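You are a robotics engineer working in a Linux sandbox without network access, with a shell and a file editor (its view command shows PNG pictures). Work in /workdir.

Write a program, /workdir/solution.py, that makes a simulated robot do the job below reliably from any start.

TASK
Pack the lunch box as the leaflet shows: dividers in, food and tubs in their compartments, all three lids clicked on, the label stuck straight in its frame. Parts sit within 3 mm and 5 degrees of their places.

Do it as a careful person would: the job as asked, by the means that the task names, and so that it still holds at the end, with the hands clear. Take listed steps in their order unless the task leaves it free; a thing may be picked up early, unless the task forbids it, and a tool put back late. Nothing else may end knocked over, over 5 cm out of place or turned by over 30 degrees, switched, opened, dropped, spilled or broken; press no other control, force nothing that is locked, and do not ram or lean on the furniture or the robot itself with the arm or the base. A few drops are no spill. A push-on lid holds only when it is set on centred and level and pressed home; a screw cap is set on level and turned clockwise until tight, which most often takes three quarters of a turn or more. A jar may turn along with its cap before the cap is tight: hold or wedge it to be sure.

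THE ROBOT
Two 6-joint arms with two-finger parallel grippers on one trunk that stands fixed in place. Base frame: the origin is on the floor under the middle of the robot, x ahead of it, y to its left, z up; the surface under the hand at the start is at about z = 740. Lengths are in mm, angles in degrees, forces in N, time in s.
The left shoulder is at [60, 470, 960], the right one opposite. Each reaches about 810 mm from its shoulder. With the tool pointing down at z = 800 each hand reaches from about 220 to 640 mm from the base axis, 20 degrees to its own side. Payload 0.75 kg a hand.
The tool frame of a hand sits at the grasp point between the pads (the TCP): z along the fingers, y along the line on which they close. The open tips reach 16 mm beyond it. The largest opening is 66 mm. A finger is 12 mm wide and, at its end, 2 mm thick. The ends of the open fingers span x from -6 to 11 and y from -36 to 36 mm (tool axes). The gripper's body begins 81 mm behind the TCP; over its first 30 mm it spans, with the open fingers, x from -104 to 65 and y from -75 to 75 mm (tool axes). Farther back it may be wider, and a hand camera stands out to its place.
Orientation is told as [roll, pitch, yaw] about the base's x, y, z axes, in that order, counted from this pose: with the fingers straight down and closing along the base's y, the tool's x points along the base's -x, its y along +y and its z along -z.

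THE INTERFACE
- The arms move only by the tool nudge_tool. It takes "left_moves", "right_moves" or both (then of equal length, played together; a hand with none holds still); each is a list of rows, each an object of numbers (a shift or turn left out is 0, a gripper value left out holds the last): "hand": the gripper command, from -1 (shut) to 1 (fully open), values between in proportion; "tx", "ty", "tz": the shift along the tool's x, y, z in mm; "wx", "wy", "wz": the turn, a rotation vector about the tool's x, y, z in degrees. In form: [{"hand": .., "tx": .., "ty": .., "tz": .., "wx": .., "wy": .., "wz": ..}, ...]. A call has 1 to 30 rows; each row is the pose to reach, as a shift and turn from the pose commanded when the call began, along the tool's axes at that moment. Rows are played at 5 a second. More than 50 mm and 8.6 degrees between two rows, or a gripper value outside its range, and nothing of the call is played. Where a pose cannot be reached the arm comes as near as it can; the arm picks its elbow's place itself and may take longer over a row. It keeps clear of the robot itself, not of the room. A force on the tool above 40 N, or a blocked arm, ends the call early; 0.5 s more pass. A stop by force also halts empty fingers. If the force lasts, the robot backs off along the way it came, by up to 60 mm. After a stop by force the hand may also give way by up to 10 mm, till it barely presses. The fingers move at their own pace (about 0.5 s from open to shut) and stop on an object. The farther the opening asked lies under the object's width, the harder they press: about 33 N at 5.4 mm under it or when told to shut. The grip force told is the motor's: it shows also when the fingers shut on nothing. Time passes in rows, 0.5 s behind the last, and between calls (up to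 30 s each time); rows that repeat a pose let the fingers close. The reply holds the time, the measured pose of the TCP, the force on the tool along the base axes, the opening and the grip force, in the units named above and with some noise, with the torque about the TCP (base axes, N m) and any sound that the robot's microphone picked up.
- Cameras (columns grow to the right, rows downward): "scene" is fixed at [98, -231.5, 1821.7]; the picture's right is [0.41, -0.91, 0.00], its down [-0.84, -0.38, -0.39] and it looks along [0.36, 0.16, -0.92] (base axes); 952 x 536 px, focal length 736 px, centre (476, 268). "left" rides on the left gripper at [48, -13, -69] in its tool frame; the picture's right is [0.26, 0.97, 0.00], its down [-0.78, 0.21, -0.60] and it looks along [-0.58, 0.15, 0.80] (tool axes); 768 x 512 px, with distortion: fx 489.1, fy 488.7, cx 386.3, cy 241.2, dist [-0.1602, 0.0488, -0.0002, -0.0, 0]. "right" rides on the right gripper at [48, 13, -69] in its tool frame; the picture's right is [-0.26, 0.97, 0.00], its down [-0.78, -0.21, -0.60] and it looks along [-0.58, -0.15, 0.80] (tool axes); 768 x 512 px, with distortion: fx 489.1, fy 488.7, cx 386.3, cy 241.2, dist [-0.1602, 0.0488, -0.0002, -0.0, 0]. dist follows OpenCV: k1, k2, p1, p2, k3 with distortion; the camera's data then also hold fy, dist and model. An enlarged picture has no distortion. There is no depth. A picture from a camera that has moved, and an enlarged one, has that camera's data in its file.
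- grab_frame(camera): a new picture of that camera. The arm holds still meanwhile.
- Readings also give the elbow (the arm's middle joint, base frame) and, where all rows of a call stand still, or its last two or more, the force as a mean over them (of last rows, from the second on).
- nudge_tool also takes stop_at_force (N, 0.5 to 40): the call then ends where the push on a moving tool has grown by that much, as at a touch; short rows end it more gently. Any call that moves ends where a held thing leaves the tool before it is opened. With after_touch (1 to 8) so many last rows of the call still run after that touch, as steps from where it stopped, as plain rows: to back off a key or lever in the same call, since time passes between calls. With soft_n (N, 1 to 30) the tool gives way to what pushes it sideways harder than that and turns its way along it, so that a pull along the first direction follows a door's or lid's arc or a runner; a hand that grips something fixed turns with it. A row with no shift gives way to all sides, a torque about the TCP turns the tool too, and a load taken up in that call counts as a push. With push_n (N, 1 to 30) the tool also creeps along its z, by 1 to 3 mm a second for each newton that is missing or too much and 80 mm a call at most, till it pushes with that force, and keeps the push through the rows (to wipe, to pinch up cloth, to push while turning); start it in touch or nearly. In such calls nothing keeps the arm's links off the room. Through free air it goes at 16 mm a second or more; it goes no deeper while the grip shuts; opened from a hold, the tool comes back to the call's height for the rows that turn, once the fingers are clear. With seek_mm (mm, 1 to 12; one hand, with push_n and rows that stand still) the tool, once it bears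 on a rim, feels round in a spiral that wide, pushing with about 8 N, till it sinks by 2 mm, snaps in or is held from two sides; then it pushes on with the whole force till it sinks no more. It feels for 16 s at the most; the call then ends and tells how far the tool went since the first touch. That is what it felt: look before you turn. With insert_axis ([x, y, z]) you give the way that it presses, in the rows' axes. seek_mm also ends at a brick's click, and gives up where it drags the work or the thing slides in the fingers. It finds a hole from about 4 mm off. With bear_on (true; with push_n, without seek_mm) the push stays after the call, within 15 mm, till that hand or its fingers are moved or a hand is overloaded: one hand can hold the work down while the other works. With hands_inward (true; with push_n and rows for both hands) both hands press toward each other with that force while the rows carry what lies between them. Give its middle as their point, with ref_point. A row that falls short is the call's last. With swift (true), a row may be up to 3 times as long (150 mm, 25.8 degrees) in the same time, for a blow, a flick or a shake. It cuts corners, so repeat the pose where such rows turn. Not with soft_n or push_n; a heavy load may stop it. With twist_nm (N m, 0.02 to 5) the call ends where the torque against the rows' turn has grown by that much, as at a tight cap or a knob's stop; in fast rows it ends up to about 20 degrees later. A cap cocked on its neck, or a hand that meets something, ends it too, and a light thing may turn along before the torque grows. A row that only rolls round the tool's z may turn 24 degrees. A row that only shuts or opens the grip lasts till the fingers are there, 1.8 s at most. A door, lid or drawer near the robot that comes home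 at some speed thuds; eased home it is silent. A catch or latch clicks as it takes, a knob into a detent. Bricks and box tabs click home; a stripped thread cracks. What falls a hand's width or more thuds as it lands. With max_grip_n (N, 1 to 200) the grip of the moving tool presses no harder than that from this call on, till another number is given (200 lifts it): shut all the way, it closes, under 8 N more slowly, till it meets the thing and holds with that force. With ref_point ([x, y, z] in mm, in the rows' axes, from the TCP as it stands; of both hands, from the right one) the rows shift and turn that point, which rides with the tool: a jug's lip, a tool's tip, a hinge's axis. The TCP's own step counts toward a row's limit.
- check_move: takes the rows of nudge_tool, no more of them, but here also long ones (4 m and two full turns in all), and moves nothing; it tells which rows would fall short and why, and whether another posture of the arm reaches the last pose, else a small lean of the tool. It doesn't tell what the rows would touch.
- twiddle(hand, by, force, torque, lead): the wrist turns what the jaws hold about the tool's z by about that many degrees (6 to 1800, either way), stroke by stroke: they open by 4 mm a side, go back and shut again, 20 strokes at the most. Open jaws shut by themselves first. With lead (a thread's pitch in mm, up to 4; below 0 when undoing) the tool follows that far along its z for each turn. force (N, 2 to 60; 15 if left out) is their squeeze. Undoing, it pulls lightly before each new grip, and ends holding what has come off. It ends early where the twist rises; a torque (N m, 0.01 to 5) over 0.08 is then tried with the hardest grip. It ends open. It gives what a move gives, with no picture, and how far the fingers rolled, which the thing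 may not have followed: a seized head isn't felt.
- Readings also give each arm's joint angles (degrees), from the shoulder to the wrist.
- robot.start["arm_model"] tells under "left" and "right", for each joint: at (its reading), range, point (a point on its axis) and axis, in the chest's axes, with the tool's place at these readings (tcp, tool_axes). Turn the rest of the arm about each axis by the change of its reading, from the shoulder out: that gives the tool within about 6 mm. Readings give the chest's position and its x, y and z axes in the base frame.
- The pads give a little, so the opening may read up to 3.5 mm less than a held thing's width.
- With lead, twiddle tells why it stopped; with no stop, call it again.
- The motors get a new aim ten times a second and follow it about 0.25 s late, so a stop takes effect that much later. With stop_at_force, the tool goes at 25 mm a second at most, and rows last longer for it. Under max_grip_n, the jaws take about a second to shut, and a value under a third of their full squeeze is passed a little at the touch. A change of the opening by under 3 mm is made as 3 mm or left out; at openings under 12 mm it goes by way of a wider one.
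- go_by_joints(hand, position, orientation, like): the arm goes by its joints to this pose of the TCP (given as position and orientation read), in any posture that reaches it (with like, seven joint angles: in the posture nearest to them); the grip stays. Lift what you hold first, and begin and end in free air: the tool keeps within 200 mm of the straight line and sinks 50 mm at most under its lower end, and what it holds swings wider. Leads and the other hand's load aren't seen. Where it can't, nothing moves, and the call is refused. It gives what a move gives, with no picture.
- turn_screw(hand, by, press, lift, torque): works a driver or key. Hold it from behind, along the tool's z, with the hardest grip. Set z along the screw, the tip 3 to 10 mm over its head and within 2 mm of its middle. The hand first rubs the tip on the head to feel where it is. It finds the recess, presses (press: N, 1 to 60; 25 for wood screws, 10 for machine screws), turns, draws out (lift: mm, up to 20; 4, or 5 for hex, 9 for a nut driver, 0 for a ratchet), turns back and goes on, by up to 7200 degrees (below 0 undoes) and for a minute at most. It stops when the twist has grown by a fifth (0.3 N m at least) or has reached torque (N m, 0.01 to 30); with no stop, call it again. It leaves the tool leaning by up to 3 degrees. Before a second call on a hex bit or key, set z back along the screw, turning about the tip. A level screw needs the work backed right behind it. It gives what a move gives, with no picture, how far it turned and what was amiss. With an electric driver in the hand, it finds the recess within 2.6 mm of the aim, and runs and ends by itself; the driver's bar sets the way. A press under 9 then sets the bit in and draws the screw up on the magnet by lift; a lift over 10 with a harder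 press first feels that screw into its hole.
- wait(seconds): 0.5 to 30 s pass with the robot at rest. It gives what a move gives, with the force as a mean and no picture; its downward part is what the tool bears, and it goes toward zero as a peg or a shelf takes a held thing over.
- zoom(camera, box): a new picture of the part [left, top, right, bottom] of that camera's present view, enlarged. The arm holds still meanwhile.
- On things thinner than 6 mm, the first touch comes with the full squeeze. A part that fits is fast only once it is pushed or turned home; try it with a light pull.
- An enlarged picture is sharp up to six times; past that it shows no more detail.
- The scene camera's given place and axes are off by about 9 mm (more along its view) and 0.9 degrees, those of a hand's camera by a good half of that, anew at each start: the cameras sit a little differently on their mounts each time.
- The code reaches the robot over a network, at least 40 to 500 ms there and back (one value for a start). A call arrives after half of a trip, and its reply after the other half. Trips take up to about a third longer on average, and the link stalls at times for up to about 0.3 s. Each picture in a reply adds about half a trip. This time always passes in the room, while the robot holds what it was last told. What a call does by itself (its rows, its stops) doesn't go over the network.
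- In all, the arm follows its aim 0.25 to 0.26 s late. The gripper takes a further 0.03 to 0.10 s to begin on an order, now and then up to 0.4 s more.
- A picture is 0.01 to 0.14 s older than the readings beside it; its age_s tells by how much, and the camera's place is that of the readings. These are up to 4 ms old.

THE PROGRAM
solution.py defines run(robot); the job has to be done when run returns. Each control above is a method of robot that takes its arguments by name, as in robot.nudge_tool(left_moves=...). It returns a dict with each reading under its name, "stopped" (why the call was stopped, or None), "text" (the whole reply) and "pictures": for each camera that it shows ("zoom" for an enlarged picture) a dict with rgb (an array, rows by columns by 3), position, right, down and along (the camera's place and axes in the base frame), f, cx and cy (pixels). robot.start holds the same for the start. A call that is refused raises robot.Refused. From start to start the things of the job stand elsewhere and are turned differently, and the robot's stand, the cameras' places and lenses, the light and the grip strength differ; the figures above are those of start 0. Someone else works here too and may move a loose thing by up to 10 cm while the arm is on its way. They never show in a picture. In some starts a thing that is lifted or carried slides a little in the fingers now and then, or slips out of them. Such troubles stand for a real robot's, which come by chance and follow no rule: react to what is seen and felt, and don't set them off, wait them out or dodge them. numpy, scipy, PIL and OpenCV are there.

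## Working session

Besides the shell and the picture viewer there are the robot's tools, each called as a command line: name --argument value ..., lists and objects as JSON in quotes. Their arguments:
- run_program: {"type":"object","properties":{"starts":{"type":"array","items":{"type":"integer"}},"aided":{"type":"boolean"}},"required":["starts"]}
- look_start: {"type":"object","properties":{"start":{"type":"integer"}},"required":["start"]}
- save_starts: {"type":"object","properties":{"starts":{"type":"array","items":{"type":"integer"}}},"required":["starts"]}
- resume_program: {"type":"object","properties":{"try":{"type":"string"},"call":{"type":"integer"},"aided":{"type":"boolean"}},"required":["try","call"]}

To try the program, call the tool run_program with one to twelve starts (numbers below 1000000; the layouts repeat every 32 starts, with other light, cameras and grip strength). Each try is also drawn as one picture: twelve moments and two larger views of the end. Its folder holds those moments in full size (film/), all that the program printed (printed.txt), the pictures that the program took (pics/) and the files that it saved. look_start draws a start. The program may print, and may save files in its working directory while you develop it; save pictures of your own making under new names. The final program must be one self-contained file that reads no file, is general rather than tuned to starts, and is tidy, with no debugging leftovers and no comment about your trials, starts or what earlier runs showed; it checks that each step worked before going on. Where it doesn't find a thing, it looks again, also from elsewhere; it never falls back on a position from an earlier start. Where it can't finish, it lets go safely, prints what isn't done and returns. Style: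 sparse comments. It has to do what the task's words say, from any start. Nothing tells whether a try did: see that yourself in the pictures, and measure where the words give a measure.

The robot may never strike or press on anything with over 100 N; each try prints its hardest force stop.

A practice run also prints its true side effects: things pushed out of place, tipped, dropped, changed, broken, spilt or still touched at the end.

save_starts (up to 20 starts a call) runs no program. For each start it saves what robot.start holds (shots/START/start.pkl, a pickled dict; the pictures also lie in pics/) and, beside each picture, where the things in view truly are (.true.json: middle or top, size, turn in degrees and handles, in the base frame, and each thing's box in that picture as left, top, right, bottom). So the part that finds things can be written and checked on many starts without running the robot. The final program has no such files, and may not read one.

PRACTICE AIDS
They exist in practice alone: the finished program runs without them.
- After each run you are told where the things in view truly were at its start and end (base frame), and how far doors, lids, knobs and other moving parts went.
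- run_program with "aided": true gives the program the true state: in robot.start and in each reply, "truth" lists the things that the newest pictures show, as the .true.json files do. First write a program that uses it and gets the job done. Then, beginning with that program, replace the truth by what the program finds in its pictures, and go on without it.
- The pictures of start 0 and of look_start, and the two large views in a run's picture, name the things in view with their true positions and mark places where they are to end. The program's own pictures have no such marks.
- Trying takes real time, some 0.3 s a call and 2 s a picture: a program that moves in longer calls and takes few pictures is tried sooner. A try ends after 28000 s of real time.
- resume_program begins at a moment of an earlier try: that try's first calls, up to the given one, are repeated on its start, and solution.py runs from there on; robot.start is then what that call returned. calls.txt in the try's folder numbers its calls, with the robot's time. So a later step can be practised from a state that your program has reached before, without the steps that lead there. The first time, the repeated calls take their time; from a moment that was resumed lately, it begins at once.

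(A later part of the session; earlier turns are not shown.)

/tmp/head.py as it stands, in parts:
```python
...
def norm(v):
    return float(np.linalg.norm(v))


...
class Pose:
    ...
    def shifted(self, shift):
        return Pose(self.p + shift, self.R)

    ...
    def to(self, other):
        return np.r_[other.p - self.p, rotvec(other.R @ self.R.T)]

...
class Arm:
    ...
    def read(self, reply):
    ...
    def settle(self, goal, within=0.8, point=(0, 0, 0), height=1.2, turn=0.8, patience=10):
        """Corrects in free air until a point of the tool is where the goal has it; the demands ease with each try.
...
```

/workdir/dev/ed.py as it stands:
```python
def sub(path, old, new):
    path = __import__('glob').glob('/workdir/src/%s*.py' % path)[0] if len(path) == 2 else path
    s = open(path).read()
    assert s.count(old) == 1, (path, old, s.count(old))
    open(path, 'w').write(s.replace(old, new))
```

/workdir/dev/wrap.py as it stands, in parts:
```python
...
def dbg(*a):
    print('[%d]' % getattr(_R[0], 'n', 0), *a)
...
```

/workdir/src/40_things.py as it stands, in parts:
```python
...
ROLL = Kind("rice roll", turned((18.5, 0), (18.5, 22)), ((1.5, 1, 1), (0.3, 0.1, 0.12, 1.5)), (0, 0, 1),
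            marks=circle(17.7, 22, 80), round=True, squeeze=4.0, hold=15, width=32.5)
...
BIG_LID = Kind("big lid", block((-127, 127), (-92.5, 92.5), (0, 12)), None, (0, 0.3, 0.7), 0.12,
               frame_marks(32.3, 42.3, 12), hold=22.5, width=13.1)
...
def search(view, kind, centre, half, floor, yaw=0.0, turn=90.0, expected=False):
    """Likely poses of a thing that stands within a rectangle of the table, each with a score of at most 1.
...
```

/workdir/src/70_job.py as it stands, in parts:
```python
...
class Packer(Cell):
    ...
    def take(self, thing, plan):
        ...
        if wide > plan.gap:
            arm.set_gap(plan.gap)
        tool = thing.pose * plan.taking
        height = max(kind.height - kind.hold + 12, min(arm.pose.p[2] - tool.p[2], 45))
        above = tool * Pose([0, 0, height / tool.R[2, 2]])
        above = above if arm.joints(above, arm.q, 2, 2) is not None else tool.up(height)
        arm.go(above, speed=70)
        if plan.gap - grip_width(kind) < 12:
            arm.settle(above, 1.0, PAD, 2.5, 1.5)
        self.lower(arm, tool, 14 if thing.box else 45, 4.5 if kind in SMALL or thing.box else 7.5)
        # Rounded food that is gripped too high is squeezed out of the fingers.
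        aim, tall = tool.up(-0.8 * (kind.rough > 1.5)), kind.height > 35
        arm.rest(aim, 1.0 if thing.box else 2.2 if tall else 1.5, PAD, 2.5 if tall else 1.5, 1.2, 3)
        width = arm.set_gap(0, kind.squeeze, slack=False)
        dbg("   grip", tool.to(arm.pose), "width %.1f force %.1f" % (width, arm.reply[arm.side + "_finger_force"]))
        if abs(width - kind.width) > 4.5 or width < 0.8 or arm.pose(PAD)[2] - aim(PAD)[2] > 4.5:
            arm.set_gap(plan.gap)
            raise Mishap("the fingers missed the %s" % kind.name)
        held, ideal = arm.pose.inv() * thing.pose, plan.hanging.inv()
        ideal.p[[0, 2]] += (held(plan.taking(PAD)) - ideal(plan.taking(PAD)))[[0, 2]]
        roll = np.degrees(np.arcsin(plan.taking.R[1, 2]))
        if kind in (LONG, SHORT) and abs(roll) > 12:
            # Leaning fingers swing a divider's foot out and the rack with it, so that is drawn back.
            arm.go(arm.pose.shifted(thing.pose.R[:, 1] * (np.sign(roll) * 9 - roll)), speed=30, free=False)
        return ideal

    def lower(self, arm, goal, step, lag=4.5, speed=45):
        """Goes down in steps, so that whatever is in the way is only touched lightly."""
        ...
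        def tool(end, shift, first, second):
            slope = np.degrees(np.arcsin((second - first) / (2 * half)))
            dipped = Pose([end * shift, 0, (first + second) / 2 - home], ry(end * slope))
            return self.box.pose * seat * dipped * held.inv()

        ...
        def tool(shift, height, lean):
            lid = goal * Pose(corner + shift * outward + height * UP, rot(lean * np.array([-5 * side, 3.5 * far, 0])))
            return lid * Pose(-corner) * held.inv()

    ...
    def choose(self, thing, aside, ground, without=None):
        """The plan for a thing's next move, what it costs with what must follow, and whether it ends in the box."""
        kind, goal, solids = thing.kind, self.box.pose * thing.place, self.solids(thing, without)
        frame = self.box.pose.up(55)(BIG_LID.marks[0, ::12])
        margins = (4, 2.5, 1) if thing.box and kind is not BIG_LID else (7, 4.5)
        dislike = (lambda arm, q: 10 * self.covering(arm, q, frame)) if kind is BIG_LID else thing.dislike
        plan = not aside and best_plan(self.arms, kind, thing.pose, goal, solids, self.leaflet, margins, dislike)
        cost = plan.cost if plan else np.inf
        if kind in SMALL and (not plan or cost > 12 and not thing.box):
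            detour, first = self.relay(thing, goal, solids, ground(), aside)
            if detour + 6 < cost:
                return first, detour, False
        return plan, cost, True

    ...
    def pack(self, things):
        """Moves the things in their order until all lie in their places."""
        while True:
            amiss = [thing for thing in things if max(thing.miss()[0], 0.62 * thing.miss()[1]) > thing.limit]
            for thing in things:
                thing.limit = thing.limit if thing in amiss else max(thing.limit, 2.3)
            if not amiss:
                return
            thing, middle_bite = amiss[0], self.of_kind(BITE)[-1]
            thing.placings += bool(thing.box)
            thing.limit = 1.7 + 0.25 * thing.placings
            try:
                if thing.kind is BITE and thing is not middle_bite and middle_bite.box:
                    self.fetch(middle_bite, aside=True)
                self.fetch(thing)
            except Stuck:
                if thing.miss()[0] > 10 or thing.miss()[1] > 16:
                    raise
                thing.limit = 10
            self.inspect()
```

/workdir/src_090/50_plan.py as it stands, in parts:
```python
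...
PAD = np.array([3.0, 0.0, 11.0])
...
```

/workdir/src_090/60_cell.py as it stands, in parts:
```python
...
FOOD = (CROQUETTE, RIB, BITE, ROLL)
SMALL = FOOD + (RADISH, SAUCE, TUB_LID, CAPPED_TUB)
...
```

```bash
cd /workdir && cat src/50_plan.py && cat t_roll.py && cat dev/ed.py && cat dev/build.sh
```

```text
# ---------------------------------------------------------------- room and grasps

PAD = np.array([3.0, 0.0, 11.0])
HAND_BODY = [((-32, 28), (-75, 75), (-105, -81)), ((-45, 40), (-45, 45), (-215, -105)),
             ((38, 62), (-25, 25), (-84, -60)), ((-104, -45), (-24, 24), (-135, -97))]


def finger(gap, side, depths):
    return np.vstack([block(np.linspace(-1.45 - 0.35 * t, 8.47 + 0.2 * t, 4),
                            side * (gap / 2 + np.array([0.094 * t, 1.5 + 0.44 * min(t, 58)])), [16 - t])
                      for t in depths])


@functools.lru_cache(64)
def hand_points(gap):
    """Points on the hand's surface, in tool axes."""
    depths = np.r_[0:48:1.5, 48:98:7]
    body = [block(*(np.linspace(a, b, int((b - a) / 25) + 2) for a, b in part)) for part in HAND_BODY]
    return np.vstack([finger(gap, 1, depths), finger(gap, -1, depths)] + body)


def arm_parts(arm, q):
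    """The arm as convex bodies."""
    tool, q = arm.forward(q), q + arm.offset
    elbow = arm.shoulder + arm.upper * (rz(arm.sense * q[0]) @ ry(q[1] + arm.crook))[:, 2]
    cube = block(*[(-38, 38)] * 3)
    return ([tool(finger(arm.width, side, np.arange(0, 98, 4))) for side in (1, -1)]
            + [tool(np.vstack([block((-15, 0, 21), side * (arm.width / 2 + np.array([0.08 * (16 - z), 16, 31])), [z])
                               for z in (-30, -55, -81)])) for side in (1, -1)]
            + [tool(block(*part)) for part in HAND_BODY]
            + [np.vstack([elbow + cube, end + cube]) for end in (arm.shoulder, tool([0, 0, -arm.hand]))])


class Solid:
    """A block that stands on the origin of its pose; corner rounds its upright edges and bevel its level ones."""

    def __init__(self, pose, a, b, height, corner=0.0, bevel=0.0):
        self.pose, self.half = pose * Pose([0, 0, height / 2]), np.array([a, b, height / 2])
        self.corner, self.bevel = corner, bevel

    def distance(self, points):
        d = np.abs((points - self.pose.p) @ self.pose.R) - self.half + [self.corner, self.corner, self.bevel]
        out = np.maximum(d, 0)
        flat = np.hypot(out[..., 0], out[..., 1]) + np.minimum(d[..., :2].max(-1), 0) - self.corner + self.bevel
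        return np.hypot(np.maximum(flat, 0), out[..., 2]) + np.minimum(np.maximum(flat, d[..., 2]), 0) - self.bevel

    def corners(self):
        return self.pose(block(*[(-h, h) for h in self.half]))


PLATFORM = Solid(standing(-124, 0, 0), 300, 650, 862)


def solid_of(kind, pose):
    return Solid(pose, *kind.half, kind.height, kind.corner, 11.0 * (kind.rough > 1.5))


def walls(pose, a, b, height, thickness):
    return ([Solid(pose * Pose([s * (a - thickness / 2), 0, 0]), thickness / 2, b, height) for s in (1, -1)]
            + [Solid(pose * Pose([0, s * (b - thickness / 2), 0]), a, thickness / 2, height) for s in (1, -1)])


def clearance(poses, points, solids, most=30.0):
    """For each pose, how near its points come to any of the solids."""
    cloud = np.array([pose(points) for pose in poses])
    least = np.full(len(poses), most)
    for solid in solids:
        extent = np.abs(solid.pose.R) @ solid.half + most
        low = cloud[..., 2].min(0) < solid.pose.p[2] + extent[2]
        if low.any():
            near = (np.abs(cloud[:, low, :2] - solid.pose.p[:2]) < extent[:2]).all(-1).any(1)
            least[near] = np.minimum(least[near], solid.distance(cloud[near][:, low]).min(1))
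    return least


def elbow_room(kind, poses, solids):
    """The same for a rounded thing, and below zero by how deep it would be inside them."""
    radius = (kind.half[1] + kind.height / 2) / 2
    core = kind.hull[::4] * [*(1 - radius / kind.half), 0] + UP * kind.height / 2
    return clearance(poses, core, solids) - radius


@functools.lru_cache(None)
def grasps(kind):
    """Tool poses in the thing's axes, each as (cost, on taking it, once it hangs in the fingers)."""
    spots, rolls, pitches = [(0, 0, 0, 0), (1.5, 0, 3, 0), (4, 0, 5.5, 0)], [0], range(-40, 41, 10)
    upright = kind in (LONG, SHORT)
    if kind in (TUB_LID, CAPPED_TUB, RADISH, SAUCE):
        spots, pitches = spots[:1 if kind.rough > 1 else 3], [*pitches, -35, 35, -45, 45]
    elif upright:
        spots = [(abs(x) / 25, x, 0, 0) for x in ((0, -40, 40) if kind is LONG else (-24, 24))]
        rolls, pitches = [0, -4, 4, -8, 8, -13, 13, -18, 18, -24, 24, -30, 30], range(-30, 31, 10)
    elif kind is BIG_LID:
        spots, pitches = [(0, x, 0, 90) for x in HANDLES], range(-30, 31, 10)
    elif kind.rough > 1.5:
        rolls, pitches = [0, -12, 12, -20, 20, -23, 23] if kind.round else [0, -6, 6], [*pitches, -5, 5]
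    options = []
    for (cost, x, z, yaw), pitch, roll in itertools.product(spots, pitches, rolls):
        if abs(roll) * z > 100:
            continue
        if upright:
            rise = abs(roll) / 5 + min(5, abs(roll) / 2.6)
        else:
            rise = abs(roll) / 9 + min(abs(pitch) / 14, 2.1) * (kind is TUB_LID)
        taking = standing(x, 0, kind.hold + z + rise, yaw) * Pose(R=rx(roll) @ ry(pitch) @ DOWNWARD) * Pose(-PAD)
        hanging = standing(x, 0, kind.hold) * Pose(R=ry(pitch) @ DOWNWARD) * Pose(-PAD) if upright else taking
        cost += (pitch / 15) ** 2 + abs(pitch) / 20 + abs(roll) * (1 if upright else (1 + z) / 8)
        options.append((cost, taking, hanging))
    return sorted(options, key=lambda entry: entry[0])


def turns(kind, pose):
    return [pose * Pose(R=rz(angle)) for angle in range(0, 360, 15 if kind.round else 180)]


def reach_cost(arm, tool, rise):
    """What speaks against a posture, and its joint angles; None where the tool can't be there and rise from it."""
    span = max(norm(tool.up(z)([0, 0, -arm.hand]) - arm.shoulder) for z in (0, rise))
    spare = arm.upper + arm.fore - span
    q = arm.joints(tool, None, 4, np.array([8, 1, 8, 8, 8, 8])) if 4 < spare < 385 else None
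    if q is None or q[4] < 10:
        return None
    stretch = max(0, 14 - spare) ** 2 / 8 + max(0, 30 - spare) ** 2 / 120 + max(0, 70 - spare) / 25
    return stretch + max(0, 16 - q[4]) / 4 + (q[5] / 140) ** 4 + (q[3] / 60) ** 2, q


def stances(arm, poses, grasp, points, solids, soft):
    """The poses of a thing at which this grasp is possible, as (cost, pose, joint angles)."""
    options = [(pose, reach_cost(arm, pose * grasp, TABLE + 65 - pose.p[2])) for pose in poses]
    options = [(pose, *found) for pose, found in options if found]
    if not options:
        return []
    tools = [pose * grasp for pose, _, _ in options]
    room, far = clearance(tools, points, solids, 8.0), clearance(tools, points, soft, 15.0)
    return [(cost + 0.5 * max(0, 5 - r) ** 2 + (15 - f) / 10, pose, q)
            for (pose, cost, q), r, f in zip(options, room, far) if r > -0.7]


class Plan:
    """One arm takes a thing and sets it down at the pose end. The tool's poses are in the thing's axes."""

    def __init__(self, cost, arm, taking, hanging, end, gap):
        self.cost, self.arm, self.taking, self.hanging, self.end, self.gap = cost, arm, taking, hanging, end, gap


def grip_width(kind):
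    """The opening at which the fingers touch a thing."""
    return 14.0 if kind is BIG_LID else min(2 * kind.half[1], kind.width + 3.5 - (kind.rough > 1.5))


def best_plan(arms, kind, start, end, solids, soft, margins=(7, 4.5), dislike=None):
    """The cheapest way to bring a thing from start to end; margins are each finger's play as it is taken."""
    best, narrow = None, hand_points(min(OPENING, grip_width(kind) + 2))
    near = norm(start.p - end.p) < 15
    for (cost, taking, hanging), arm in itertools.product(grasps(kind), arms):
        if best and cost > best.cost:
            break
        ends = [entry for entry in stances(arm, turns(kind, end), hanging, narrow, solids, soft)
                if not best or cost + entry[0] < best.cost]
        lean = 180 - hanging.tilt
        for extra, margin in enumerate(margins if ends else ()):
            gap = min(OPENING, grip_width(kind) + 2 * margin)
            low = max(0, 3.2 - taking(hand_points(gap))[:, 2].min())
            starts = stances(arm, turns(kind, start), taking, np.vstack([hand_points(gap), narrow]), solids, soft)
            for (a, first, p), (b, last, q) in itertools.product(starts, ends):
                total = cost + 1.5 * extra + 2 * low ** 2 + a + b + abs(p[5] - q[5]) / 120 * (1 + lean / 8)
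                total += (dislike(arm, q) if dislike else 0) + 4 * (near and abs(p[5] - q[5]) > 12)
                if not best or total < best.cost:
                    turn = start.inv() * first
                    total += 3 * (kind in (CROQUETTE, RIB) and abs(wrap(last.yaw - turn.yaw - end.yaw)) > 90)
                    if not best or total < best.cost:
                        best = Plan(total, arm, turn * taking, turn * hanging, last * turn.inv(), gap)
            if starts and not low and min(entry[0] for entry in starts) < 1.5:
                break
    return best


def rolling_plan(arms, kind, start, foot, solids, soft):
    """Rolls a round thing on its spot until its foot points down, or as far that way as a hand can."""
    best, gap = None, grip_width(kind) + 16
    points = np.vstack([hand_points(gap), hand_points(grip_width(kind))])
    starts = [standing(*start.p, bearing(foot) + turn) for turn in (0, -15, 15)]

    def options(arm, flip, poses, sense, height):
        for pitch in (0, 15, 25, 33, 40, 46, 52):
            grasp = Pose(UP * height, ry(sense * pitch) @ rz(flip) @ DOWNWARD) * Pose(-PAD)
            if grasp(points[points[:, 2] < -30])[:, 2].min() > 16:
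                yield from ((*entry, grasp) for entry in stances(arm, poses, grasp, points, solids, soft))

    def lean(way):
        return np.degrees(np.arccos(np.clip(-way[2], -1, 1)))

    for arm, flip in itertools.product(arms, (0, 180)):
        for (a, first, p, taking), (b, last, q, hanging) in itertools.product(
                options(arm, flip, starts, -1, kind.hold), options(arm, flip, turns(kind, start), 1, kind.half[0])):
            rest = lean((last * hanging).R @ (first * taking).R.T @ foot)
            cost = a + b + np.abs(p - q).max() / 60 + rest / 2
            if rest < max(28, lean(foot) - 60) and (not best or cost < best.cost):
                turn = start.inv() * first
                best = Plan(cost, arm, turn * taking, turn * hanging, last * turn.inv(), gap)
    return best
exec(open('/workdir/dev/lib.py').read())
import re
for f in sorted(glob.glob('/workdir/runs/0[7-9]*/dev.txt')):
    run=f.split('/')[-2]
    if run<'075': continue
    L=open(f).read().split('\n')
    for i,l in enumerate(L):
        m=re.match(r'\[(\d+)\] rice roll (left|right) boxed',l)
        if m and any(' trim [' in x for x in L[i:i+6]) and not any('traced' in x for x in L[i:i+6]):
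            call=int(m[1])
            try: c=state(run,before(run,call))
            except Exception as e: print(run,call,'no state',e); continue
            th=[t for t in c.of_kind(ROLL) if t.box][-1]
            for t in c.things:
                for k,v in vars(Thing(LUNCH_BOX)).items():
                    if not hasattr(t,k): setattr(t,k,v)
            th=max([t for t in c.of_kind(ROLL) if t.box],key=lambda t:t.miss()[0])
            goal=c.box.pose*th.place; sol=c.solids(th)
            p=best_plan(c.arms,ROLL,th.pose,goal,sol,c.leaflet,(4,2.5,1))
            tool=th.pose*p.taking; pts=hand_points(p.gap)
            ydir=c.box.pose.R.T@tool.R[:,1]
            nxt=next((x for x in L[i:i+30] if ' grip [' in x or 'mishap' in x),'')
            lows=[re.search(r'lower (\[[^\]]*\])',x)[1] for x in L[i:i+9] if ' lower [' in x][:2]
            print(run,call,th.place.p[:2],p.arm.side,'gap',p.gap,'tips %.1f'%(p.taking(TIP)[2]),'dir %.0f'%wrap(bearing(ydir),180),'room %.1f'%clearance([tool],pts,sol)[0],[re.sub(' +',' ',x)[:18] for x in lows],'MISS' if 'mishap' in nxt else '')
def sub(path, old, new):
    path = __import__('glob').glob('/workdir/src/%s*.py' % path)[0] if len(path) == 2 else path
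    s = open(path).read()
    assert s.count(old) == 1, (path, old, s.count(old))
    open(path, 'w').write(s.replace(old, new))
#!/bin/bash
# build.sh final | build.sh [-r RUN CALL] [extra dev files]
cd /workdir
if [ "$1" = final ]; then cat src/*.py | grep -v -E '^\s*(dbg|checkpoint)\(' > solution.py
else
  cat src/*.py > solution.py
  if [ "$1" = -r ]; then
    python3 -c "
import glob,base64,zlib
f=glob.glob('runs/$2*/cp_$3.pkl')[0]
print('\n_CALL=$3\n_STATE=%r'%base64.b64encode(zlib.compress(open(f,'rb').read())).decode())" >> solution.py || exit 1
    shift 3
  fi
  cat "$@" dev/wrap.py >> solution.py
fi
python3 -m py_compile solution.py
```

```bash
cd /workdir && sed -n 1,140p src/40_things.py | grep -n -i -E "roll|bite|croq|rib|squeeze|class " ; grep -n "class Thing" -A60 src/60_cell.py; sed -n '/def settle/,/def set_gap/p' src/20_arm.py
```

```text
46:class Kind:
56:                 sharp=None, round=False, squeeze=200.0, hold=14.0, width=2.0):
58:        self.marks, self.rough, self.round, self.squeeze, self.hold = marks, rough, round, squeeze, hold
94:class Gripped(Kind):
105:class Divider(Kind):
131:class Crumbed(Kind):
    def settle(self, goal, within=0.8, point=(0, 0, 0), height=1.2, turn=0.8, patience=10):
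        """Corrects in free air until a point of the tool is where the goal has it; the demands ease with each try.

        Joints that have arrived are left in the middle of their play, where they keep still.
        """
        target = self.joints(goal, self.q, 0.5, 0.0)
        if target is None:
            raise OutOfReach(self)
        stuck = np.zeros(6)
        for k in range(patience + 9):
            start, play, at = self.q, self.play_at(self.q), self.pose(point)
            error, slack = goal(point) - at, 1 + 0.07 * k + 0.2 * max(0, k - patience)
            if max(norm(error[:2]) / within, abs(error[2]) / height, norm(self.pose.to(goal)[3:]) / turn) <= slack:
                return
            J = np.column_stack([(self.forward(start + step)(point) - at) / 0.01 for step in 0.01 * np.eye(6)])
            miss = target - start
            miss[3:] *= np.abs(miss[3:]) > 0.6 * turn
            rest = error - J @ miss
            miss[:3] += np.linalg.solve(J[:, :3].T @ J[:, :3] + 2 * np.eye(3), J[:, :3].T @ rest)
            effect = np.linalg.norm(J * np.array([1 / within, 1 / within, 1 / height])[:, None], axis=0)
            sense = np.sign(miss) * (np.abs(miss) * np.maximum(effect, 1 / turn) > 0.4)
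            lead = np.maximum(sense * (self.command - start) + 0.25 * play * (stuck == sense), 0.6 * play)
            if not self.send([start + 0.8 * miss * np.abs(sense) + sense * np.minimum(lead, 2.2 * play)]):
                raise Mishap("the %s hand was stopped" % self.side)
            stuck = sense * (sense * (self.q - start) < 0.3 * np.abs(miss))

    def rest(self, goal, within, point, height, turn, patience):
        """Settles and lets the joints go slack, unless that keeps moving the tool off again."""
        for attempt in range(4):
            self.settle(goal, within, point, height, turn, patience)
            before = self.pose(point)
            if attempt < 3:
                self.relax()
            error = goal(point) - self.pose(point)
            if norm(self.pose(point) - before) < 1 or max(norm(error[:2]) / within, abs(error[2]) / height) < 1.5:
                return

    def pressing(self, q, point, force):
        """The command under which a point of the tool, held up in the posture q, pushes down with this force."""
        lever = np.array([self.forward(q)(point)[2] - self.forward(q + step)(point)[2] for step in 0.01 * np.eye(6)])
        lever = np.degrees(lever / 0.01) / 1000
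        return q + force * lever / STIFFNESS + self.play_at(q) * np.clip(lever / 0.03, -1, 1)

    def feel_play(self):
        """Measures the joints' play by moving them to and fro."""
        home, lags = self.command.copy(), []
        for sense in (1, -1, 1):
            goal = home + sense * 2.0 * np.array([1, -1, 1, 1, -1, 1])
            self.send([self.command + (goal - self.command) * part for part in np.linspace(0.1, 1, 10)])
            lags.append(self.command - self.q)
        first = (lags[0] + lags[2]) / 2
        felt = np.abs(first - lags[1]) / 2 / (self.play_at(self.q) / self.play)
        self.play = np.clip((felt + PLAY) / 2, 0.6 * PLAY, 1.3 * PLAY)
        self.command = self.command - (first + lags[1]) / 2

    def set_gap(self, gap, force=200.0, slack=True):
```

```bash
cd /workdir && cat src/20_arm.py | sed -n 95,275p; grep -n -E "^(ROLL|BITE|CROQUETTE|RIB|RADISH|SAUCE|FOOD|SMALL)" -A2 src/40_things.py
```

```text
    def play_at(self, q):
        """The shoulder's friction grows with its load."""
        wrist = self.upper * np.sin(np.radians(q[1] + self.crook)) + self.fore * np.sin(np.radians(q[1] + q[2]))
        return self.play * [1, 0.2 + 0.8 * abs(wrist) / 450, 1, 1, 1, 1]

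    def send(self, commands, gap=None, **options):
        """Plays joint commands as rows. Returns whether all were played."""
        if gap is not None:
            self.gap = gap
        steps, last = [], self.command
        for command in commands:
            change = self.told(last).to(self.told(command))
            n = int(max(norm(change[:3]) / 45, norm(change[3:]) / 8)) + 1
            steps += [last + (command - last) * k / n for k in range(1, n + 1)]
            last = command
        over = next((k for k, q in enumerate(steps) if q[4] * self.command[4] < 0), None)
        if over is None:
            return self.play_rows(steps, gap, options)
        bent = [k for k, q in enumerate(steps) if abs(q[4]) > 8]
        before = max([k for k in bent if k < over], default=-1)
        after = min([k for k in bent if k >= over], default=len(steps) - 1)
        return (self.play_rows(steps[:before + 1], gap, options) and self.flip_wrist(steps[before + 1:after + 1])
                and self.send(steps[after + 1:], gap, **options))

    def flip_wrist(self, steps):
        """Passes the stretched wrist, where rows don't say which way it shall bend."""
        q, pose = steps[-1], self.told(steps[-1])
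        M = pose.R @ DOWNWARD
        angles = np.degrees([np.arctan2(M[2, 1], M[2, 2]), -np.arcsin(M[2, 0]), np.arctan2(M[1, 0], M[0, 0])])
        try:
            self.read(self.robot.go_by_joints(hand=self.side, position=pose.p.tolist(), orientation=angles.tolist(),
                                              like=np.insert(q, 2, 0.0).tolist()))
        except self.robot.Refused:
            self.play_rows(steps, None, {})
        done = not self.reply["stopped"] and np.abs(self.q - q).max() < 20
        self.command = q.copy() if done else self.q.copy()
        return done

    def play_rows(self, steps, gap, options):
        for first in range(0, len(steps), 30):
            base, rows = self.told(self.command).inv(), []
            for command in steps[first:first + 30]:
                step = base * self.told(command)
                row = dict(zip(("tx", "ty", "tz", "wx", "wy", "wz"), map(float, np.r_[step.p, rotvec(step.R)])))
                rows.append(row if gap is None else dict(row, hand=float(np.clip(2 * gap / OPENING - 1, -1, 1))))
            reply = self.robot.nudge_tool(**{self.side + "_moves": rows}, **options)
            self.read(reply)
            if reply["stopped"] or "out of reach" in reply["text"]:
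                self.command = self.q.copy()
                return False
            self.command = self.sent = steps[first:first + 30][-1].copy()
        return True

    def track(self, path, gap=None, free=True, **options):
        """Follows joint angles, leading each joint by its play. In free air the readings correct that lead."""
        lead, last, commands = self.command - self.q, self.q, []
        lead = np.clip(lead, -self.play_at(last), self.play_at(last))
        for q in path:
            lead = lead + (np.sign(q - last) * LEAD * self.play_at(q) - lead) * np.minimum(1, np.abs(q - last) / 0.06)
            commands.append(q + lead)
            last = q
        start = self.q
        done = self.send(commands, gap, **options)
        if done and free:
            play, lag = self.play_at(self.q), self.command - self.q
            sliding = (np.abs(self.q - start) > 0.1) & (np.abs(lead) > 0.9 * LEAD * play)
            self.command = self.q + np.where(sliding, (lag + lead) / 2, np.clip(lag, -1.2 * play, 1.2 * play))
        return done

    def line(self, goal, speed=120.0, near=None):
        """Joint angles along a straight line, from here or from the posture near, easing in and out."""
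        path, near = [], self.q if near is None else near
        start = self.forward(near)
        change = start.to(goal)
        for part in eased(max(norm(change[:3]) / speed, norm(change[3:]) / (speed / 4))):
            near = self.joints(start.nudged(change * part), near, 0.5 if part > 0.999 else -3.0, 0.0)
            if near is None:
                raise OutOfReach(self)
            path.append(near)
        return path

    def go(self, *goals, speed=120.0, gap=None, **options):
        path = []
        for goal in goals:
            path += self.line(goal, speed, path[-1] if path else None)
        return self.track(path, gap, **options)

    def arc(self, start, end, tuck, lift):
        """Joint angles along a way by the joints. Midway the arm is drawn in by a share and lifted by some degrees."""
        def postures(parts):
            q, bow = start + np.outer(parts, end - start), np.sin(np.pi * parts).clip(0)[:, None]
            change = tuck * bow * (RESTS[0] - q)[:, 1:3] - bow ** 0.6 * [lift, 0]
            return np.clip(q + change @ [[0, 1, 0, 0, -1, 0], [0, 0, 1, 0, -1, 0]], *self.limits.T)

        parts = (1 - np.cos(np.linspace(0, np.pi, 21))) / 2
        marks = postures(parts)
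        shifts = np.linalg.norm(np.diff([self.forward(q).p for q in marks], axis=0), axis=1)
        times = np.cumsum([0, *np.maximum(shifts / 220, np.abs(np.diff(marks, axis=0)).max(1) / 38)])
        return list(postures(np.interp(eased(max(times[-1], lift / 8)) * times[-1], times, parts)))

    def settle(self, goal, within=0.8, point=(0, 0, 0), height=1.2, turn=0.8, patience=10):
        """Corrects in free air until a point of the tool is where the goal has it; the demands ease with each try.

        Joints that have arrived are left in the middle of their play, where they keep still.
        """
        target = self.joints(goal, self.q, 0.5, 0.0)
        if target is None:
            raise OutOfReach(self)
        stuck = np.zeros(6)
        for k in range(patience + 9):
            start, play, at = self.q, self.play_at(self.q), self.pose(point)
            error, slack = goal(point) - at, 1 + 0.07 * k + 0.2 * max(0, k - patience)
            if max(norm(error[:2]) / within, abs(error[2]) / height, norm(self.pose.to(goal)[3:]) / turn) <= slack:
                return
            J = np.column_stack([(self.forward(start + step)(point) - at) / 0.01 for step in 0.01 * np.eye(6)])
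            miss = target - start
            miss[3:] *= np.abs(miss[3:]) > 0.6 * turn
            rest = error - J @ miss
            miss[:3] += np.linalg.solve(J[:, :3].T @ J[:, :3] + 2 * np.eye(3), J[:, :3].T @ rest)
            effect = np.linalg.norm(J * np.array([1 / within, 1 / within, 1 / height])[:, None], axis=0)
            sense = np.sign(miss) * (np.abs(miss) * np.maximum(effect, 1 / turn) > 0.4)
            lead = np.maximum(sense * (self.command - start) + 0.25 * play * (stuck == sense), 0.6 * play)
            if not self.send([start + 0.8 * miss * np.abs(sense) + sense * np.minimum(lead, 2.2 * play)]):
                raise Mishap("the %s hand was stopped" % self.side)
            stuck = sense * (sense * (self.q - start) < 0.3 * np.abs(miss))

    def rest(self, goal, within, point, height, turn, patience):
        """Settles and lets the joints go slack, unless that keeps moving the tool off again."""
        for attempt in range(4):
            self.settle(goal, within, point, height, turn, patience)
            before = self.pose(point)
            if attempt < 3:
                self.relax()
            error = goal(point) - self.pose(point)
            if norm(self.pose(point) - before) < 1 or max(norm(error[:2]) / within, abs(error[2]) / height) < 1.5:
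                return

    def pressing(self, q, point, force):
        """The command under which a point of the tool, held up in the posture q, pushes down with this force."""
        lever = np.array([self.forward(q)(point)[2] - self.forward(q + step)(point)[2] for step in 0.01 * np.eye(6)])
        lever = np.degrees(lever / 0.01) / 1000
        return q + force * lever / STIFFNESS + self.play_at(q) * np.clip(lever / 0.03, -1, 1)

    def feel_play(self):
        """Measures the joints' play by moving them to and fro."""
        home, lags = self.command.copy(), []
        for sense in (1, -1, 1):
            goal = home + sense * 2.0 * np.array([1, -1, 1, 1, -1, 1])
            self.send([self.command + (goal - self.command) * part for part in np.linspace(0.1, 1, 10)])
            lags.append(self.command - self.q)
        first = (lags[0] + lags[2]) / 2
        felt = np.abs(first - lags[1]) / 2 / (self.play_at(self.q) / self.play)
        self.play = np.clip((felt + PLAY) / 2, 0.6 * PLAY, 1.3 * PLAY)
        self.command = self.command - (first + lags[1]) / 2

    def set_gap(self, gap, force=200.0, slack=True):
        """Opens or shuts the fingers. Unless its joints go slack first, the arm creeps on toward its command."""
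        if slack:
            self.relax()
        self.send([self.command], gap, max_grip_n=force)
        return self.width

    def relax(self):
        self.send([self.q.copy()])

    def picture(self):
        picture = self.robot.grab_frame(camera=self.side)["pictures"][self.side]
        if abs(self.q[4]) > 8:
            self.q = self.told_joints(told_pose(picture) * self.told_mount.inv(), self.q)[0]
        return picture


def eased(seconds):
    """Parts of a way, one a row, for a move that would take this long at its top speed."""
    if seconds <= 0.2:
        return np.array([1.0]) if seconds < 0.05 else np.array([0.7, 1.0])
    ramp = [0.3, 0.65] if seconds > 0.6 else [0.5]
    tail = [0.7, 0.42, 0.2, 0.07] if seconds > 0.6 else [0.5, 0.15]
    steps = np.array(ramp + [1.0] * max(0, int(np.ceil(5 * seconds - sum(ramp) - sum(tail)))) + tail)
    return np.cumsum(steps) / steps.sum()
225:CROQUETTE = Crumbed("croquette", lump(34, 26.2, 28.5, 2.5, 2.8) + [0.6, -1.1, 0],
226-                    ((1.25, 0.56, 0.2), (0.4, 0.25, 0.6, 2)), rough=3, squeeze=4.0, width=43.2)
227:RIB = Glazed("rib", lump(31.1, 19.4, 29, 4.7, 3.9) + [0.2, 0.2, 0], ((0.52, 0.5, 0.46), (0.5, 0.4, 0.5, 3)),
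228-             rough=2, squeeze=4.0, width=36.0)
229:BITE = Crumbed("chicken bite", lump(17.9, 17.9, 27, 2, 2.7), ((0.9, 0.48, 0.22), (0.4, 0.25, 0.6, 2)),
230-               rough=3, round=True, squeeze=4.0, width=31.8)
231:ROLL = Kind("rice roll", turned((18.5, 0), (18.5, 22)), ((1.5, 1, 1), (0.3, 0.1, 0.12, 1.5)), (0, 0, 1),
232-            marks=circle(17.7, 22, 80), round=True, squeeze=4.0, hold=15, width=32.5)
233:RADISH = Kind("radish tub", turned((22, 0), (25, 30)), ((1.48, 1.01, 0.84), (0.3, 0.1, 0.22, 0.5)), (0, 1, -1), 0.08,
234-              circle(24.8, 30, 100), sharp=0.5, round=True, squeeze=8.0, hold=22, width=47.5)
235:SAUCE = Kind("sauce tub", RADISH.hull, ((0.64, 0.36, 0.28), (0.5, 0.35, 0.5, 1)), (1, -0.5, -0.5), 0.1,
236-             RADISH.marks, round=True, squeeze=8.0, hold=22, width=47.5)
237-TUB_LID = ClearLid("tub lid", turned((29, 0), (29, 11)), ((1.03, 1, 1), (0.25, 0.06, 0.08, 0.2)),
```

```bash
cd /workdir && cat dev/mine_roll.py; grep -h "lies rice roll" runs/09[0-3]*/dev.txt | head -8; grep -n "def true_seat" -A10 dev/*.py; grep -n "class Thing" -A48 src/*.py | cut -d- -f3- | head -70
```

```text
import glob,re,numpy as np,sys
name=sys.argv[1]; rows=[]; runs=0
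for f in sorted(glob.glob('/workdir/runs/0[7-9]*/dev.txt')):
    L=open(f).read().split('\n'); runs+=any('DONE' in l for l in L)
    idx=[i for i,l in enumerate(L) if re.search(r'^\[\d+\] [a-z ]+ (left|right) (boxed|relay)',l)]
    for i,j in zip(idx,idx[1:]+[len(L)]):
        if name+' ' not in L[i][:30]: continue
        seg=L[i:j]; k=next((n for n,l in enumerate(seg) if ' grip [' in l or 'mishap' in l),len(seg))
        regrip=any(' trim [' in l for l in seg[:k])
        g=next((l for l in seg if ' grip [' in l),None); low=[l for l in seg[:k] if ' lower [' in l]
        vec=lambda l:np.array(re.search(r'\] +\w+ \[([^\]]*)\]',l)[1].split(),float); call=lambda l:int(l[1:l.index(']')])
        mis=[l.split('mishap')[1].strip() for l in seg if 'mishap' in l]
        before=[l for l in L[max(0,i-30):i] if 'lies '+name in l]; after=[l for l in seg if 'lies '+name in l]
        d=lambda ls:np.linalg.norm(np.array(re.search(r'(?:True|False) \[([^\]]*)\]',ls[-1])[1].split(),float)) if ls else np.nan
        rows.append(dict(f=f.split('/')[-2],call=call(L[i]),regrip=regrip,side=L[i].split()[-1] and re.search('left|right',L[i])[0],boxed='boxed' in L[i],cost=float(re.search(r'cost (\S+)',L[i])[1]),lean=re.search(r'lean (\S+)',L[i])[1],
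            low=vec(low[-1])[:3] if low else None,g=vec(g)[:3] if g else None,w=float(re.search(r'width (\S+)',g)[1]) if g else np.nan,n=call(g)-call(low[-1]) if g and low else -1,mis=mis,before=d(before),after=d(after)))
print(runs,'runs',len(rows),'moves;',sum(r['regrip'] for r in rows),'regrips')
first=[r['after'] for r in rows if not r['regrip'] and r['boxed']]; print('first placing error pct',np.nanpercentile(first,[25,50,75,90,97]).round(1))
R=[r for r in rows if r['regrip']]; print('after regrip',np.nanpercentile([r['after'] for r in R],[25,50,75,90,97]).round(1),'mishaps',sum(bool(r['mis']) for r in R))
print('width first',np.nanpercentile([r['w'] for r in rows if not r['regrip']],[1,10,50,90]),'regrip',np.nanpercentile([r['w'] for r in R],[1,10,50,90]))
print('before',np.nanpercentile([r['before'] for r in R],[10,25,50,75,90]).round(1))
print('grip z first',np.percentile([r['g'][2] for r in rows if not r['regrip'] and r['g'] is not None],[1,10,50,90,99]),'regrip',np.percentile([r['g'][2] for r in R if r['g'] is not None],[1,10,50,90,99]))
print('low z regrip',np.percentile([r['low'][2] for r in R if r['low'] is not None],[1,10,50,75,90,99]))
for r in R:
    if r['mis'] or r['n']>12 or r['w']<float(sys.argv[2]) or r['low'][2]>1.8: print(r['f'],r['call'],r['side'],r['cost'],r['lean'],'low',r['low'],'grip',r['g'],r['w'],r['n'],'%.1f>%.1f'%(r['before'],r['after']),[m[-22:] for m in r['mis']])
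[485]    lies rice roll True [-0.9 -0.6] -90.0 ('true', array([-1.1, -0.9,  0. ]), -9, 0)
[509]    lies rice roll True [-0.91 -0.58] -90.0 ('true', array([-0.1, -0.7,  0. ]), -9, 0)
[509]    lies rice roll True [0.15 0.73] -75.0 ('true', array([ 0.7, -0.1,  0. ]), 8, 0)
[555]    lies rice roll True [-0.89 -0.56] -90.0 ('true', array([-0.1, -0.7,  0. ]), -9, 0)
[555]    lies rice roll True [0.15 0.73] -75.0 ('true', array([ 0.7, -0.1,  0. ]), 8, 0)
[595]    lies rice roll True [-0.92 -0.55] -90.0 ('true', array([-0.1, -0.7,  0. ]), -9, 0)
[595]    lies rice roll True [0.13 0.74] -75.0 ('true', array([ 0.7, -0.1,  0. ]), 8, 0)
[647]    lies rice roll True [-0.93 -0.55] -90.0 ('true', array([-1.1, -0.9,  0. ]), -9, 0)
dev/wrap.py:62:def true_seat(thing):
dev/wrap.py-63-    b = truth_of('cream lunch'); word = {'rice roll': 'roll', 'tub lid': 'round tub', 'closed tub': ' tub lid'}.get(thing.kind.name, thing.kind.name); t = truth_of(word, thing.pose.p)
dev/wrap.py-64-    if not b or not t: return ''
dev/wrap.py-65-    box = standing(*b[0][0][:2], TABLE, b[0][1] + round(wrap(thing.box.pose.yaw - b[0][1]) / 180) * 180)
dev/wrap.py-66-    box = standing(*box.p, box.yaw + 0.5 * np.clip(wrap(thing.box.pose.yaw - box.yaw), -0.5, 0.5))
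dev/wrap.py-67-    return 'true', (box.inv()(t[0][0]) - thing.place.p - UP * thing.kind.height / 2).round(1), round(wrap(t[0][1] - box.yaw - thing.place.yaw, 180)), t[0][2]
dev/wrap.py-68-Solid.bevel = 0.0
dev/wrap.py-69-Arm.force = property(lambda s: np.array(s.reply[s.side + "_ft_force"], float))
dev/wrap.py-70-Mishap.report = lambda s: dbg("   mishap", s)
src/40_things.py:252:class Thing:
    """Its place is in the box's axes; so is its seat, once it lies in the box."""

    def __init__(self, kind, x=0.0, y=0.0, z=FLOOR, yaw=0.0):
        self.kind, self.place = kind, standing(x, y, z, yaw)
        self.box = self.seat = self.last = self.foot = self.grip = None
        self.tries = self.placings = self.dips = self.falls = self.limit = 0
        self.balks = []

    @property
    def pose(self):
        return self.box.pose * self.seat if self.box else self.seat

    @property
    def slotted(self):
        return bool(self.box) and isinstance(self.kind, Divider)

    @property
    def look(self):
        return self.kind.boxed if self.box else self.kind

    def put(self, pose, box=None):
        self.box, self.seat = box, box.pose.inv() * pose if box else pose

    def lose(self, where=None):
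        self.last = self.pose if where is None else Pose(where, (self.pose or self.last).R)
        self.put(None)

    def dislike(self, arm, q):
        """What speaks against a posture in which it has already failed to go into the box."""
        return sum(15 for other, joints in self.balks if other is arm and np.abs(q - joints).max() < 25)

    def shown(self, view):
        """The share of its outline that a view shows."""
        return view.shows(self.pose(self.look.outline(self.pose, view.pose.p)[0])).mean()

    def miss(self):
        """How far it lies from its place, in mm and in degrees."""
        if not self.box:
            return np.inf, np.inf
        shift, turn = norm((self.seat.p - self.place.p)[:2]), abs(wrap(self.seat.yaw - self.place.yaw, 180))
        if self.foot is not None:
            return shift, 90
        return (0, 0) if self.slotted and shift < 2.8 and turn < 1 else (shift, turn * (not self.kind.round))


def search(view, kind, centre, half, floor, yaw=0.0, turn=90.0, expected=False):
    """Likely poses of a thing that stands within a rectangle of the table, each with a score of at most 1.
```

```bash
cd /workdir && cat > dev/mine_err.py <<'EOF'
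import glob,re,numpy as np,sys
for name in ('rice roll','chicken bite','croquette','rib','radish tub','sauce tub'):
    E=[];M=[]
    for f in sorted(glob.glob('/workdir/runs/0[7-9]*/dev.txt')):
        L=[l for l in open(f) if 'lies '+name in l and "'true'" in l and ' True ' in l]
        groups={}
        for l in L:
            m=np.array(re.search(r'True \[([^\]]*)\]',l)[1].split(),float)
            t=np.array(re.search(r'array\(\[([^\]]*)\]',l)[1].split(','),float)[:2]
            groups.setdefault(tuple((m*2).round()),[]).append((m,t))
        for g in groups.values():
            m=np.mean([a for a,b in g],0); t=np.mean([b for a,b in g],0)
            if np.linalg.norm(m)<4 and np.linalg.norm(m-t)<5: E.append(t-m); M.append((np.linalg.norm(m),np.linalg.norm(t)))
    E=np.array(E);M=np.array(M)
    if len(E):
        s=(M[:,0]>1.6)&(M[:,0]<2.4)
        print(name,len(E),'mean',E.mean(0).round(2),'sd',E.std(0).round(2),'p95/99',np.percentile(np.linalg.norm(E,axis=1),[95,99]).round(1),'| measured 1.6-2.4:',s.sum(),'true pct',np.percentile(M[s,1],[50,90,100]).round(1))
EOF
python3 dev/mine_err.py
```

```text
rice roll 215 mean [-0.06 -0.07] sd [0.45 0.5 ] p95/99 [1.2 1.7] | measured 1.6-2.4: 31 true pct [1.8 2.6 2.9]
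chicken bite 504 mean [-0.22 -0.13] sd [0.6  0.65] p95/99 [1.6 2. ] | measured 1.6-2.4: 106 true pct [1.8 2.6 3.3]
croquette 159 mean [-0.25  0.17] sd [0.51 0.66] p95/99 [1.5 1.6] | measured 1.6-2.4: 27 true pct [1.8 2.3 2.7]
rib 158 mean [-0.2  -0.12] sd [0.45 0.52] p95/99 [1.2 1.4] | measured 1.6-2.4: 23 true pct [1.7 2.7 2.9]
radish tub 91 mean [-0.17 -0.01] sd [0.48 0.41] p95/99 [1.1 1.6] | measured 1.6-2.4: 7 true pct [1.7 2.4 2.4]
sauce tub 94 mean [-0.22  0.02] sd [0.47 0.5 ] p95/99 [1.1 1.3] | measured 1.6-2.4: 9 true pct [2.2 3.  3.1]
```

```bash
cd /workdir && sed -n 237,251p src/40_things.py && python3 - <<'EOF'
exec(open('dev/ed.py').read())
sub('70','''            arm.settle(above, 1.0, PAD, 2.5, 1.5)
        self.lower(arm, tool, 14 if thing.box else 45, 4.5 if kind in SMALL or thing.box else 7.5)
''','''            arm.settle(above, 1.0, PAD, 2.5, 1.5)
        lag = 4.5 if kind in SMALL or thing.box else 7.5
        if thing.box and kind in FOOD:
            # In the box the fingers have little play, so they are aimed once more just over the food.
            above = tool.shifted((above.p - tool.p) * (kind.height - kind.hold + 9) / height)
            self.lower(arm, above, 14)
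            arm.settle(above, 0.6, PAD, 1.5, 1.5, 5)
            dbg("      aimed", above.to(arm.pose), plan.gap)
            lag = lag if thing.falls else 2.8
        self.lower(arm, tool, 14 if thing.box else 45, lag)
''')
sub('70','''        margins = (4, 2.5, 1) if thing.box and kind is not BIG_LID else (7, 4.5)
''','''        margins = (7, 4.5) if not thing.box or kind is BIG_LID else (4, 2.2) if kind is ROLL else (4, 2.5, 1)
''')
sub('70','''            thing.limit = 1.7 + 0.25 * thing.placings
''','''            thing.limit = max(1.7 + 0.25 * thing.placings, 2.1 * (thing.kind is ROLL))
''')
EOF
sed -i 's/(4,2.5,1))/(4,2.2))/' t_roll.py && dev/build.sh dev/x_common.py dev/x_all.py && timeout 500 python3 t_roll.py
```

```text
TUB_LID = ClearLid("tub lid", turned((29, 0), (29, 11)), ((1.03, 1, 1), (0.25, 0.06, 0.08, 0.2)),
                   (0.33, 0.34, 0.33), 0.03, circle(25.7, 10.5, 100),
                   rough=1.3, round=True, squeeze=12.0, hold=7, width=55.2)
TUB_LID.boxed = Lidded("tub lid", TUB_LID.hull, TUB_LID.hold)
CAPPED_TUB = Lidded("closed tub", turned((22, 0), (29, 24), (29, 35)), 31)
BIG_LID = Kind("big lid", block((-127, 127), (-92.5, 92.5), (0, 12)), None, (0, 0.3, 0.7), 0.12,
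               frame_marks(32.3, 42.3, 12), hold=22.5, width=13.1)
LABEL = Kind("label", block((-25, 25), (-35, 35), (0, 0.2)), ((1.65, 1, 1), (0.35, 0.12, 0.15, 9)), (1, 0, 0),
             marks=rectangle(25, 35, 0, 1.5, 1.5), sharp=0.8)
BAND = Band("band", block((-25, 25), (-8.55, 8.55), (0, 0.2)), marks=rectangle(25, 8.55, 0, 1, 1))
CLOSED_BOX = Kind("box", block((-127, 127), (-92.5, 92.5), (0, 53.5)), None, BIG_LID.channels, BIG_LID.contrast,
                  frame_marks(32.3, 42.3, 53.5))
LUNCH_BOX = OpenBox("box", block((-123, 123), (-88.5, 88.5), (0, 50)), None, (0.33, 0.34, 0.33), 0.12, RIM_LINE)


075_start161 709 [-80. -63.] right gap 40.4 tips 15.3 dir 0 room 2.2 ['[ 0.15 -0.03 -1.24', '[-0.3 -0.06 -1.09 '] 
075_start161 1421 [-80. -23.] left gap 40.4 tips 15.3 dir 0 room 0.1 ['[-0.74 -1.12 -1.66', '[-0.3 0.35 -0.77 -'] 
075_start161 1441 [-80. -23.] left gap 40.4 tips 15.3 dir 0 room 0.0 ['[ 0.28 -0.44 0.19 ', '[-0.37 0.68 -1.81 '] 
075_start164 585 [-80. -23.] right gap 40.4 tips 15.3 dir 0 room 1.9 ['[ 0.7 0.32 -0.14 0', '[ 0.24 -0.49 -0.31'] 
075_start164 610 [-80. -23.] right gap 40.4 tips 12.8 dir 0 room 2.5 ['[ 0.82 0.08 -0.67 ', '[ 0.35 0.64 0.04 0'] 
075_start166 475 [-80. -23.] right gap 40.4 tips 12.8 dir 0 room 3.0 ['[-0.15 -0.09 -1.5 ', '[ 0.13 -0.11 -0.25'] 
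075_start167 459 [-80. -63.] left gap 40.4 tips 12.8 dir 0 room 2.6 ['[-0.89 1.04 -1.74 ', '[-1.53 -4.89 5.14 '] MISS
075_start167 469 [-80. -63.] left gap 40.4 tips 15.3 dir 0 room 1.8 ['[ 0.06 -0.57 -0.98', '[-0.6 -0.14 -1.49 '] 
075_start167 527 [-80. -23.] left gap 40.4 tips 12.8 dir 0 room 3.0 ['[ 0.65 -1.07 0.1 -', '[ 0.47 -0.65 0.95 '] 
076_start161 619 [-80. -63.] right gap 40.4 tips 12.8 dir 0 room 2.4 ['[-1.74 0.54 0.22 -', '[-0.11 0.82 -0.42 '] 
076_start170 451 [-80. -63.] left gap 40.4 tips 15.5 dir 0 room 3.0 ['[ 0.94 -0.77 0.19 ', '[ 0.38 0.36 -0.41 '] 
080_start417 477 [-81.  -23.5] right gap 40.4 tips 12.8 dir 0 room 3.3 ['[ 0.95 1.27 0.04 0', '[ 1.61 2.52 5.2 0.'] MISS
090_start334 531 [-81.  -63.5] right gap 40.4 tips 15.8 dir 0 room -0.0 ['[ 0.27 -0.18 0.43 ', '[-0.45 -0.99 -0.24'] 
090_start336 427 [-81.  -63.5] right gap 40.4 tips 15.3 dir 0 room 2.5 ['[-0.55 0.68 -0.13 ', '[ 1.26 1.04 0.36 0'] 
090_start337 439 [-81.  -23.5] right gap 40.4 tips 12.8 dir 0 room 3.6 ['[ 0.7 2.1 0.08 -0.', '[-0.68 -0.04 0.42 '] 
093_start348 461 [-81.  -23.5] right gap 40.4 tips 15.3 dir 0 room 3.6 ['[ 1.38 0.76 0.4 0.', '[ 1.76 -0.27 -1.09'] 
093_start349 460 [-81.  -63.5] right gap 40.4 tips 12.8 dir 0 room 3.1 ['[-0.9 1.05 -0.49 -', '[-0.94 0.41 -0.13 '] 
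093_start350 427 [-81.  -23.5] right gap 40.4 tips 12.8 dir 0 room 3.7 ['[ 0.99 -0.44 -0.39', '[ 0.85 0.06 -0.45 '] 
093_start353 524 [-81.  -63.5] right gap 40.4 tips 12.8 dir 0 room 3.0 ['[-0.58 -0.18 -2.23', '[-1.04 -0.41 0.38 '] 
093_start353 569 [-81.  -23.5] right gap 40.4 tips 15.3 dir 0 room 1.7 ['[ 1.17 1.02 0.86 0', '[-1.5 0.19 -2.09 0'] 
093_start356 427 [-81.  -63.5] right gap 40.4 tips 12.8 dir 0 room 3.4 ['[-1.03 0.6 -0.69 -', '[-0.56 -0.52 -0.69'] 
093_start356 485 [-81.  -23.5] right gap 40.4 tips 12.8 dir 0 room 3.3 ['[ 0.59 1.13 -0.23 ', '[ 0.6 1.43 4.98 0.'] MISS
093_start356 495 [-81.  -23.5] right gap 40.4 tips 15.3 dir 0 room 3.5 ['[ 1.15 1.83 0.59 -', '[ 0.74 1.76 5.27 0'] MISS
093_start356 504 [-81.  -23.5] right gap 40.4 tips 15.3 dir 0 room 3.7 ['[ 0.27 1.06 -0.07 ', '[ 0.5 2.05 5.33 0.'] MISS
```

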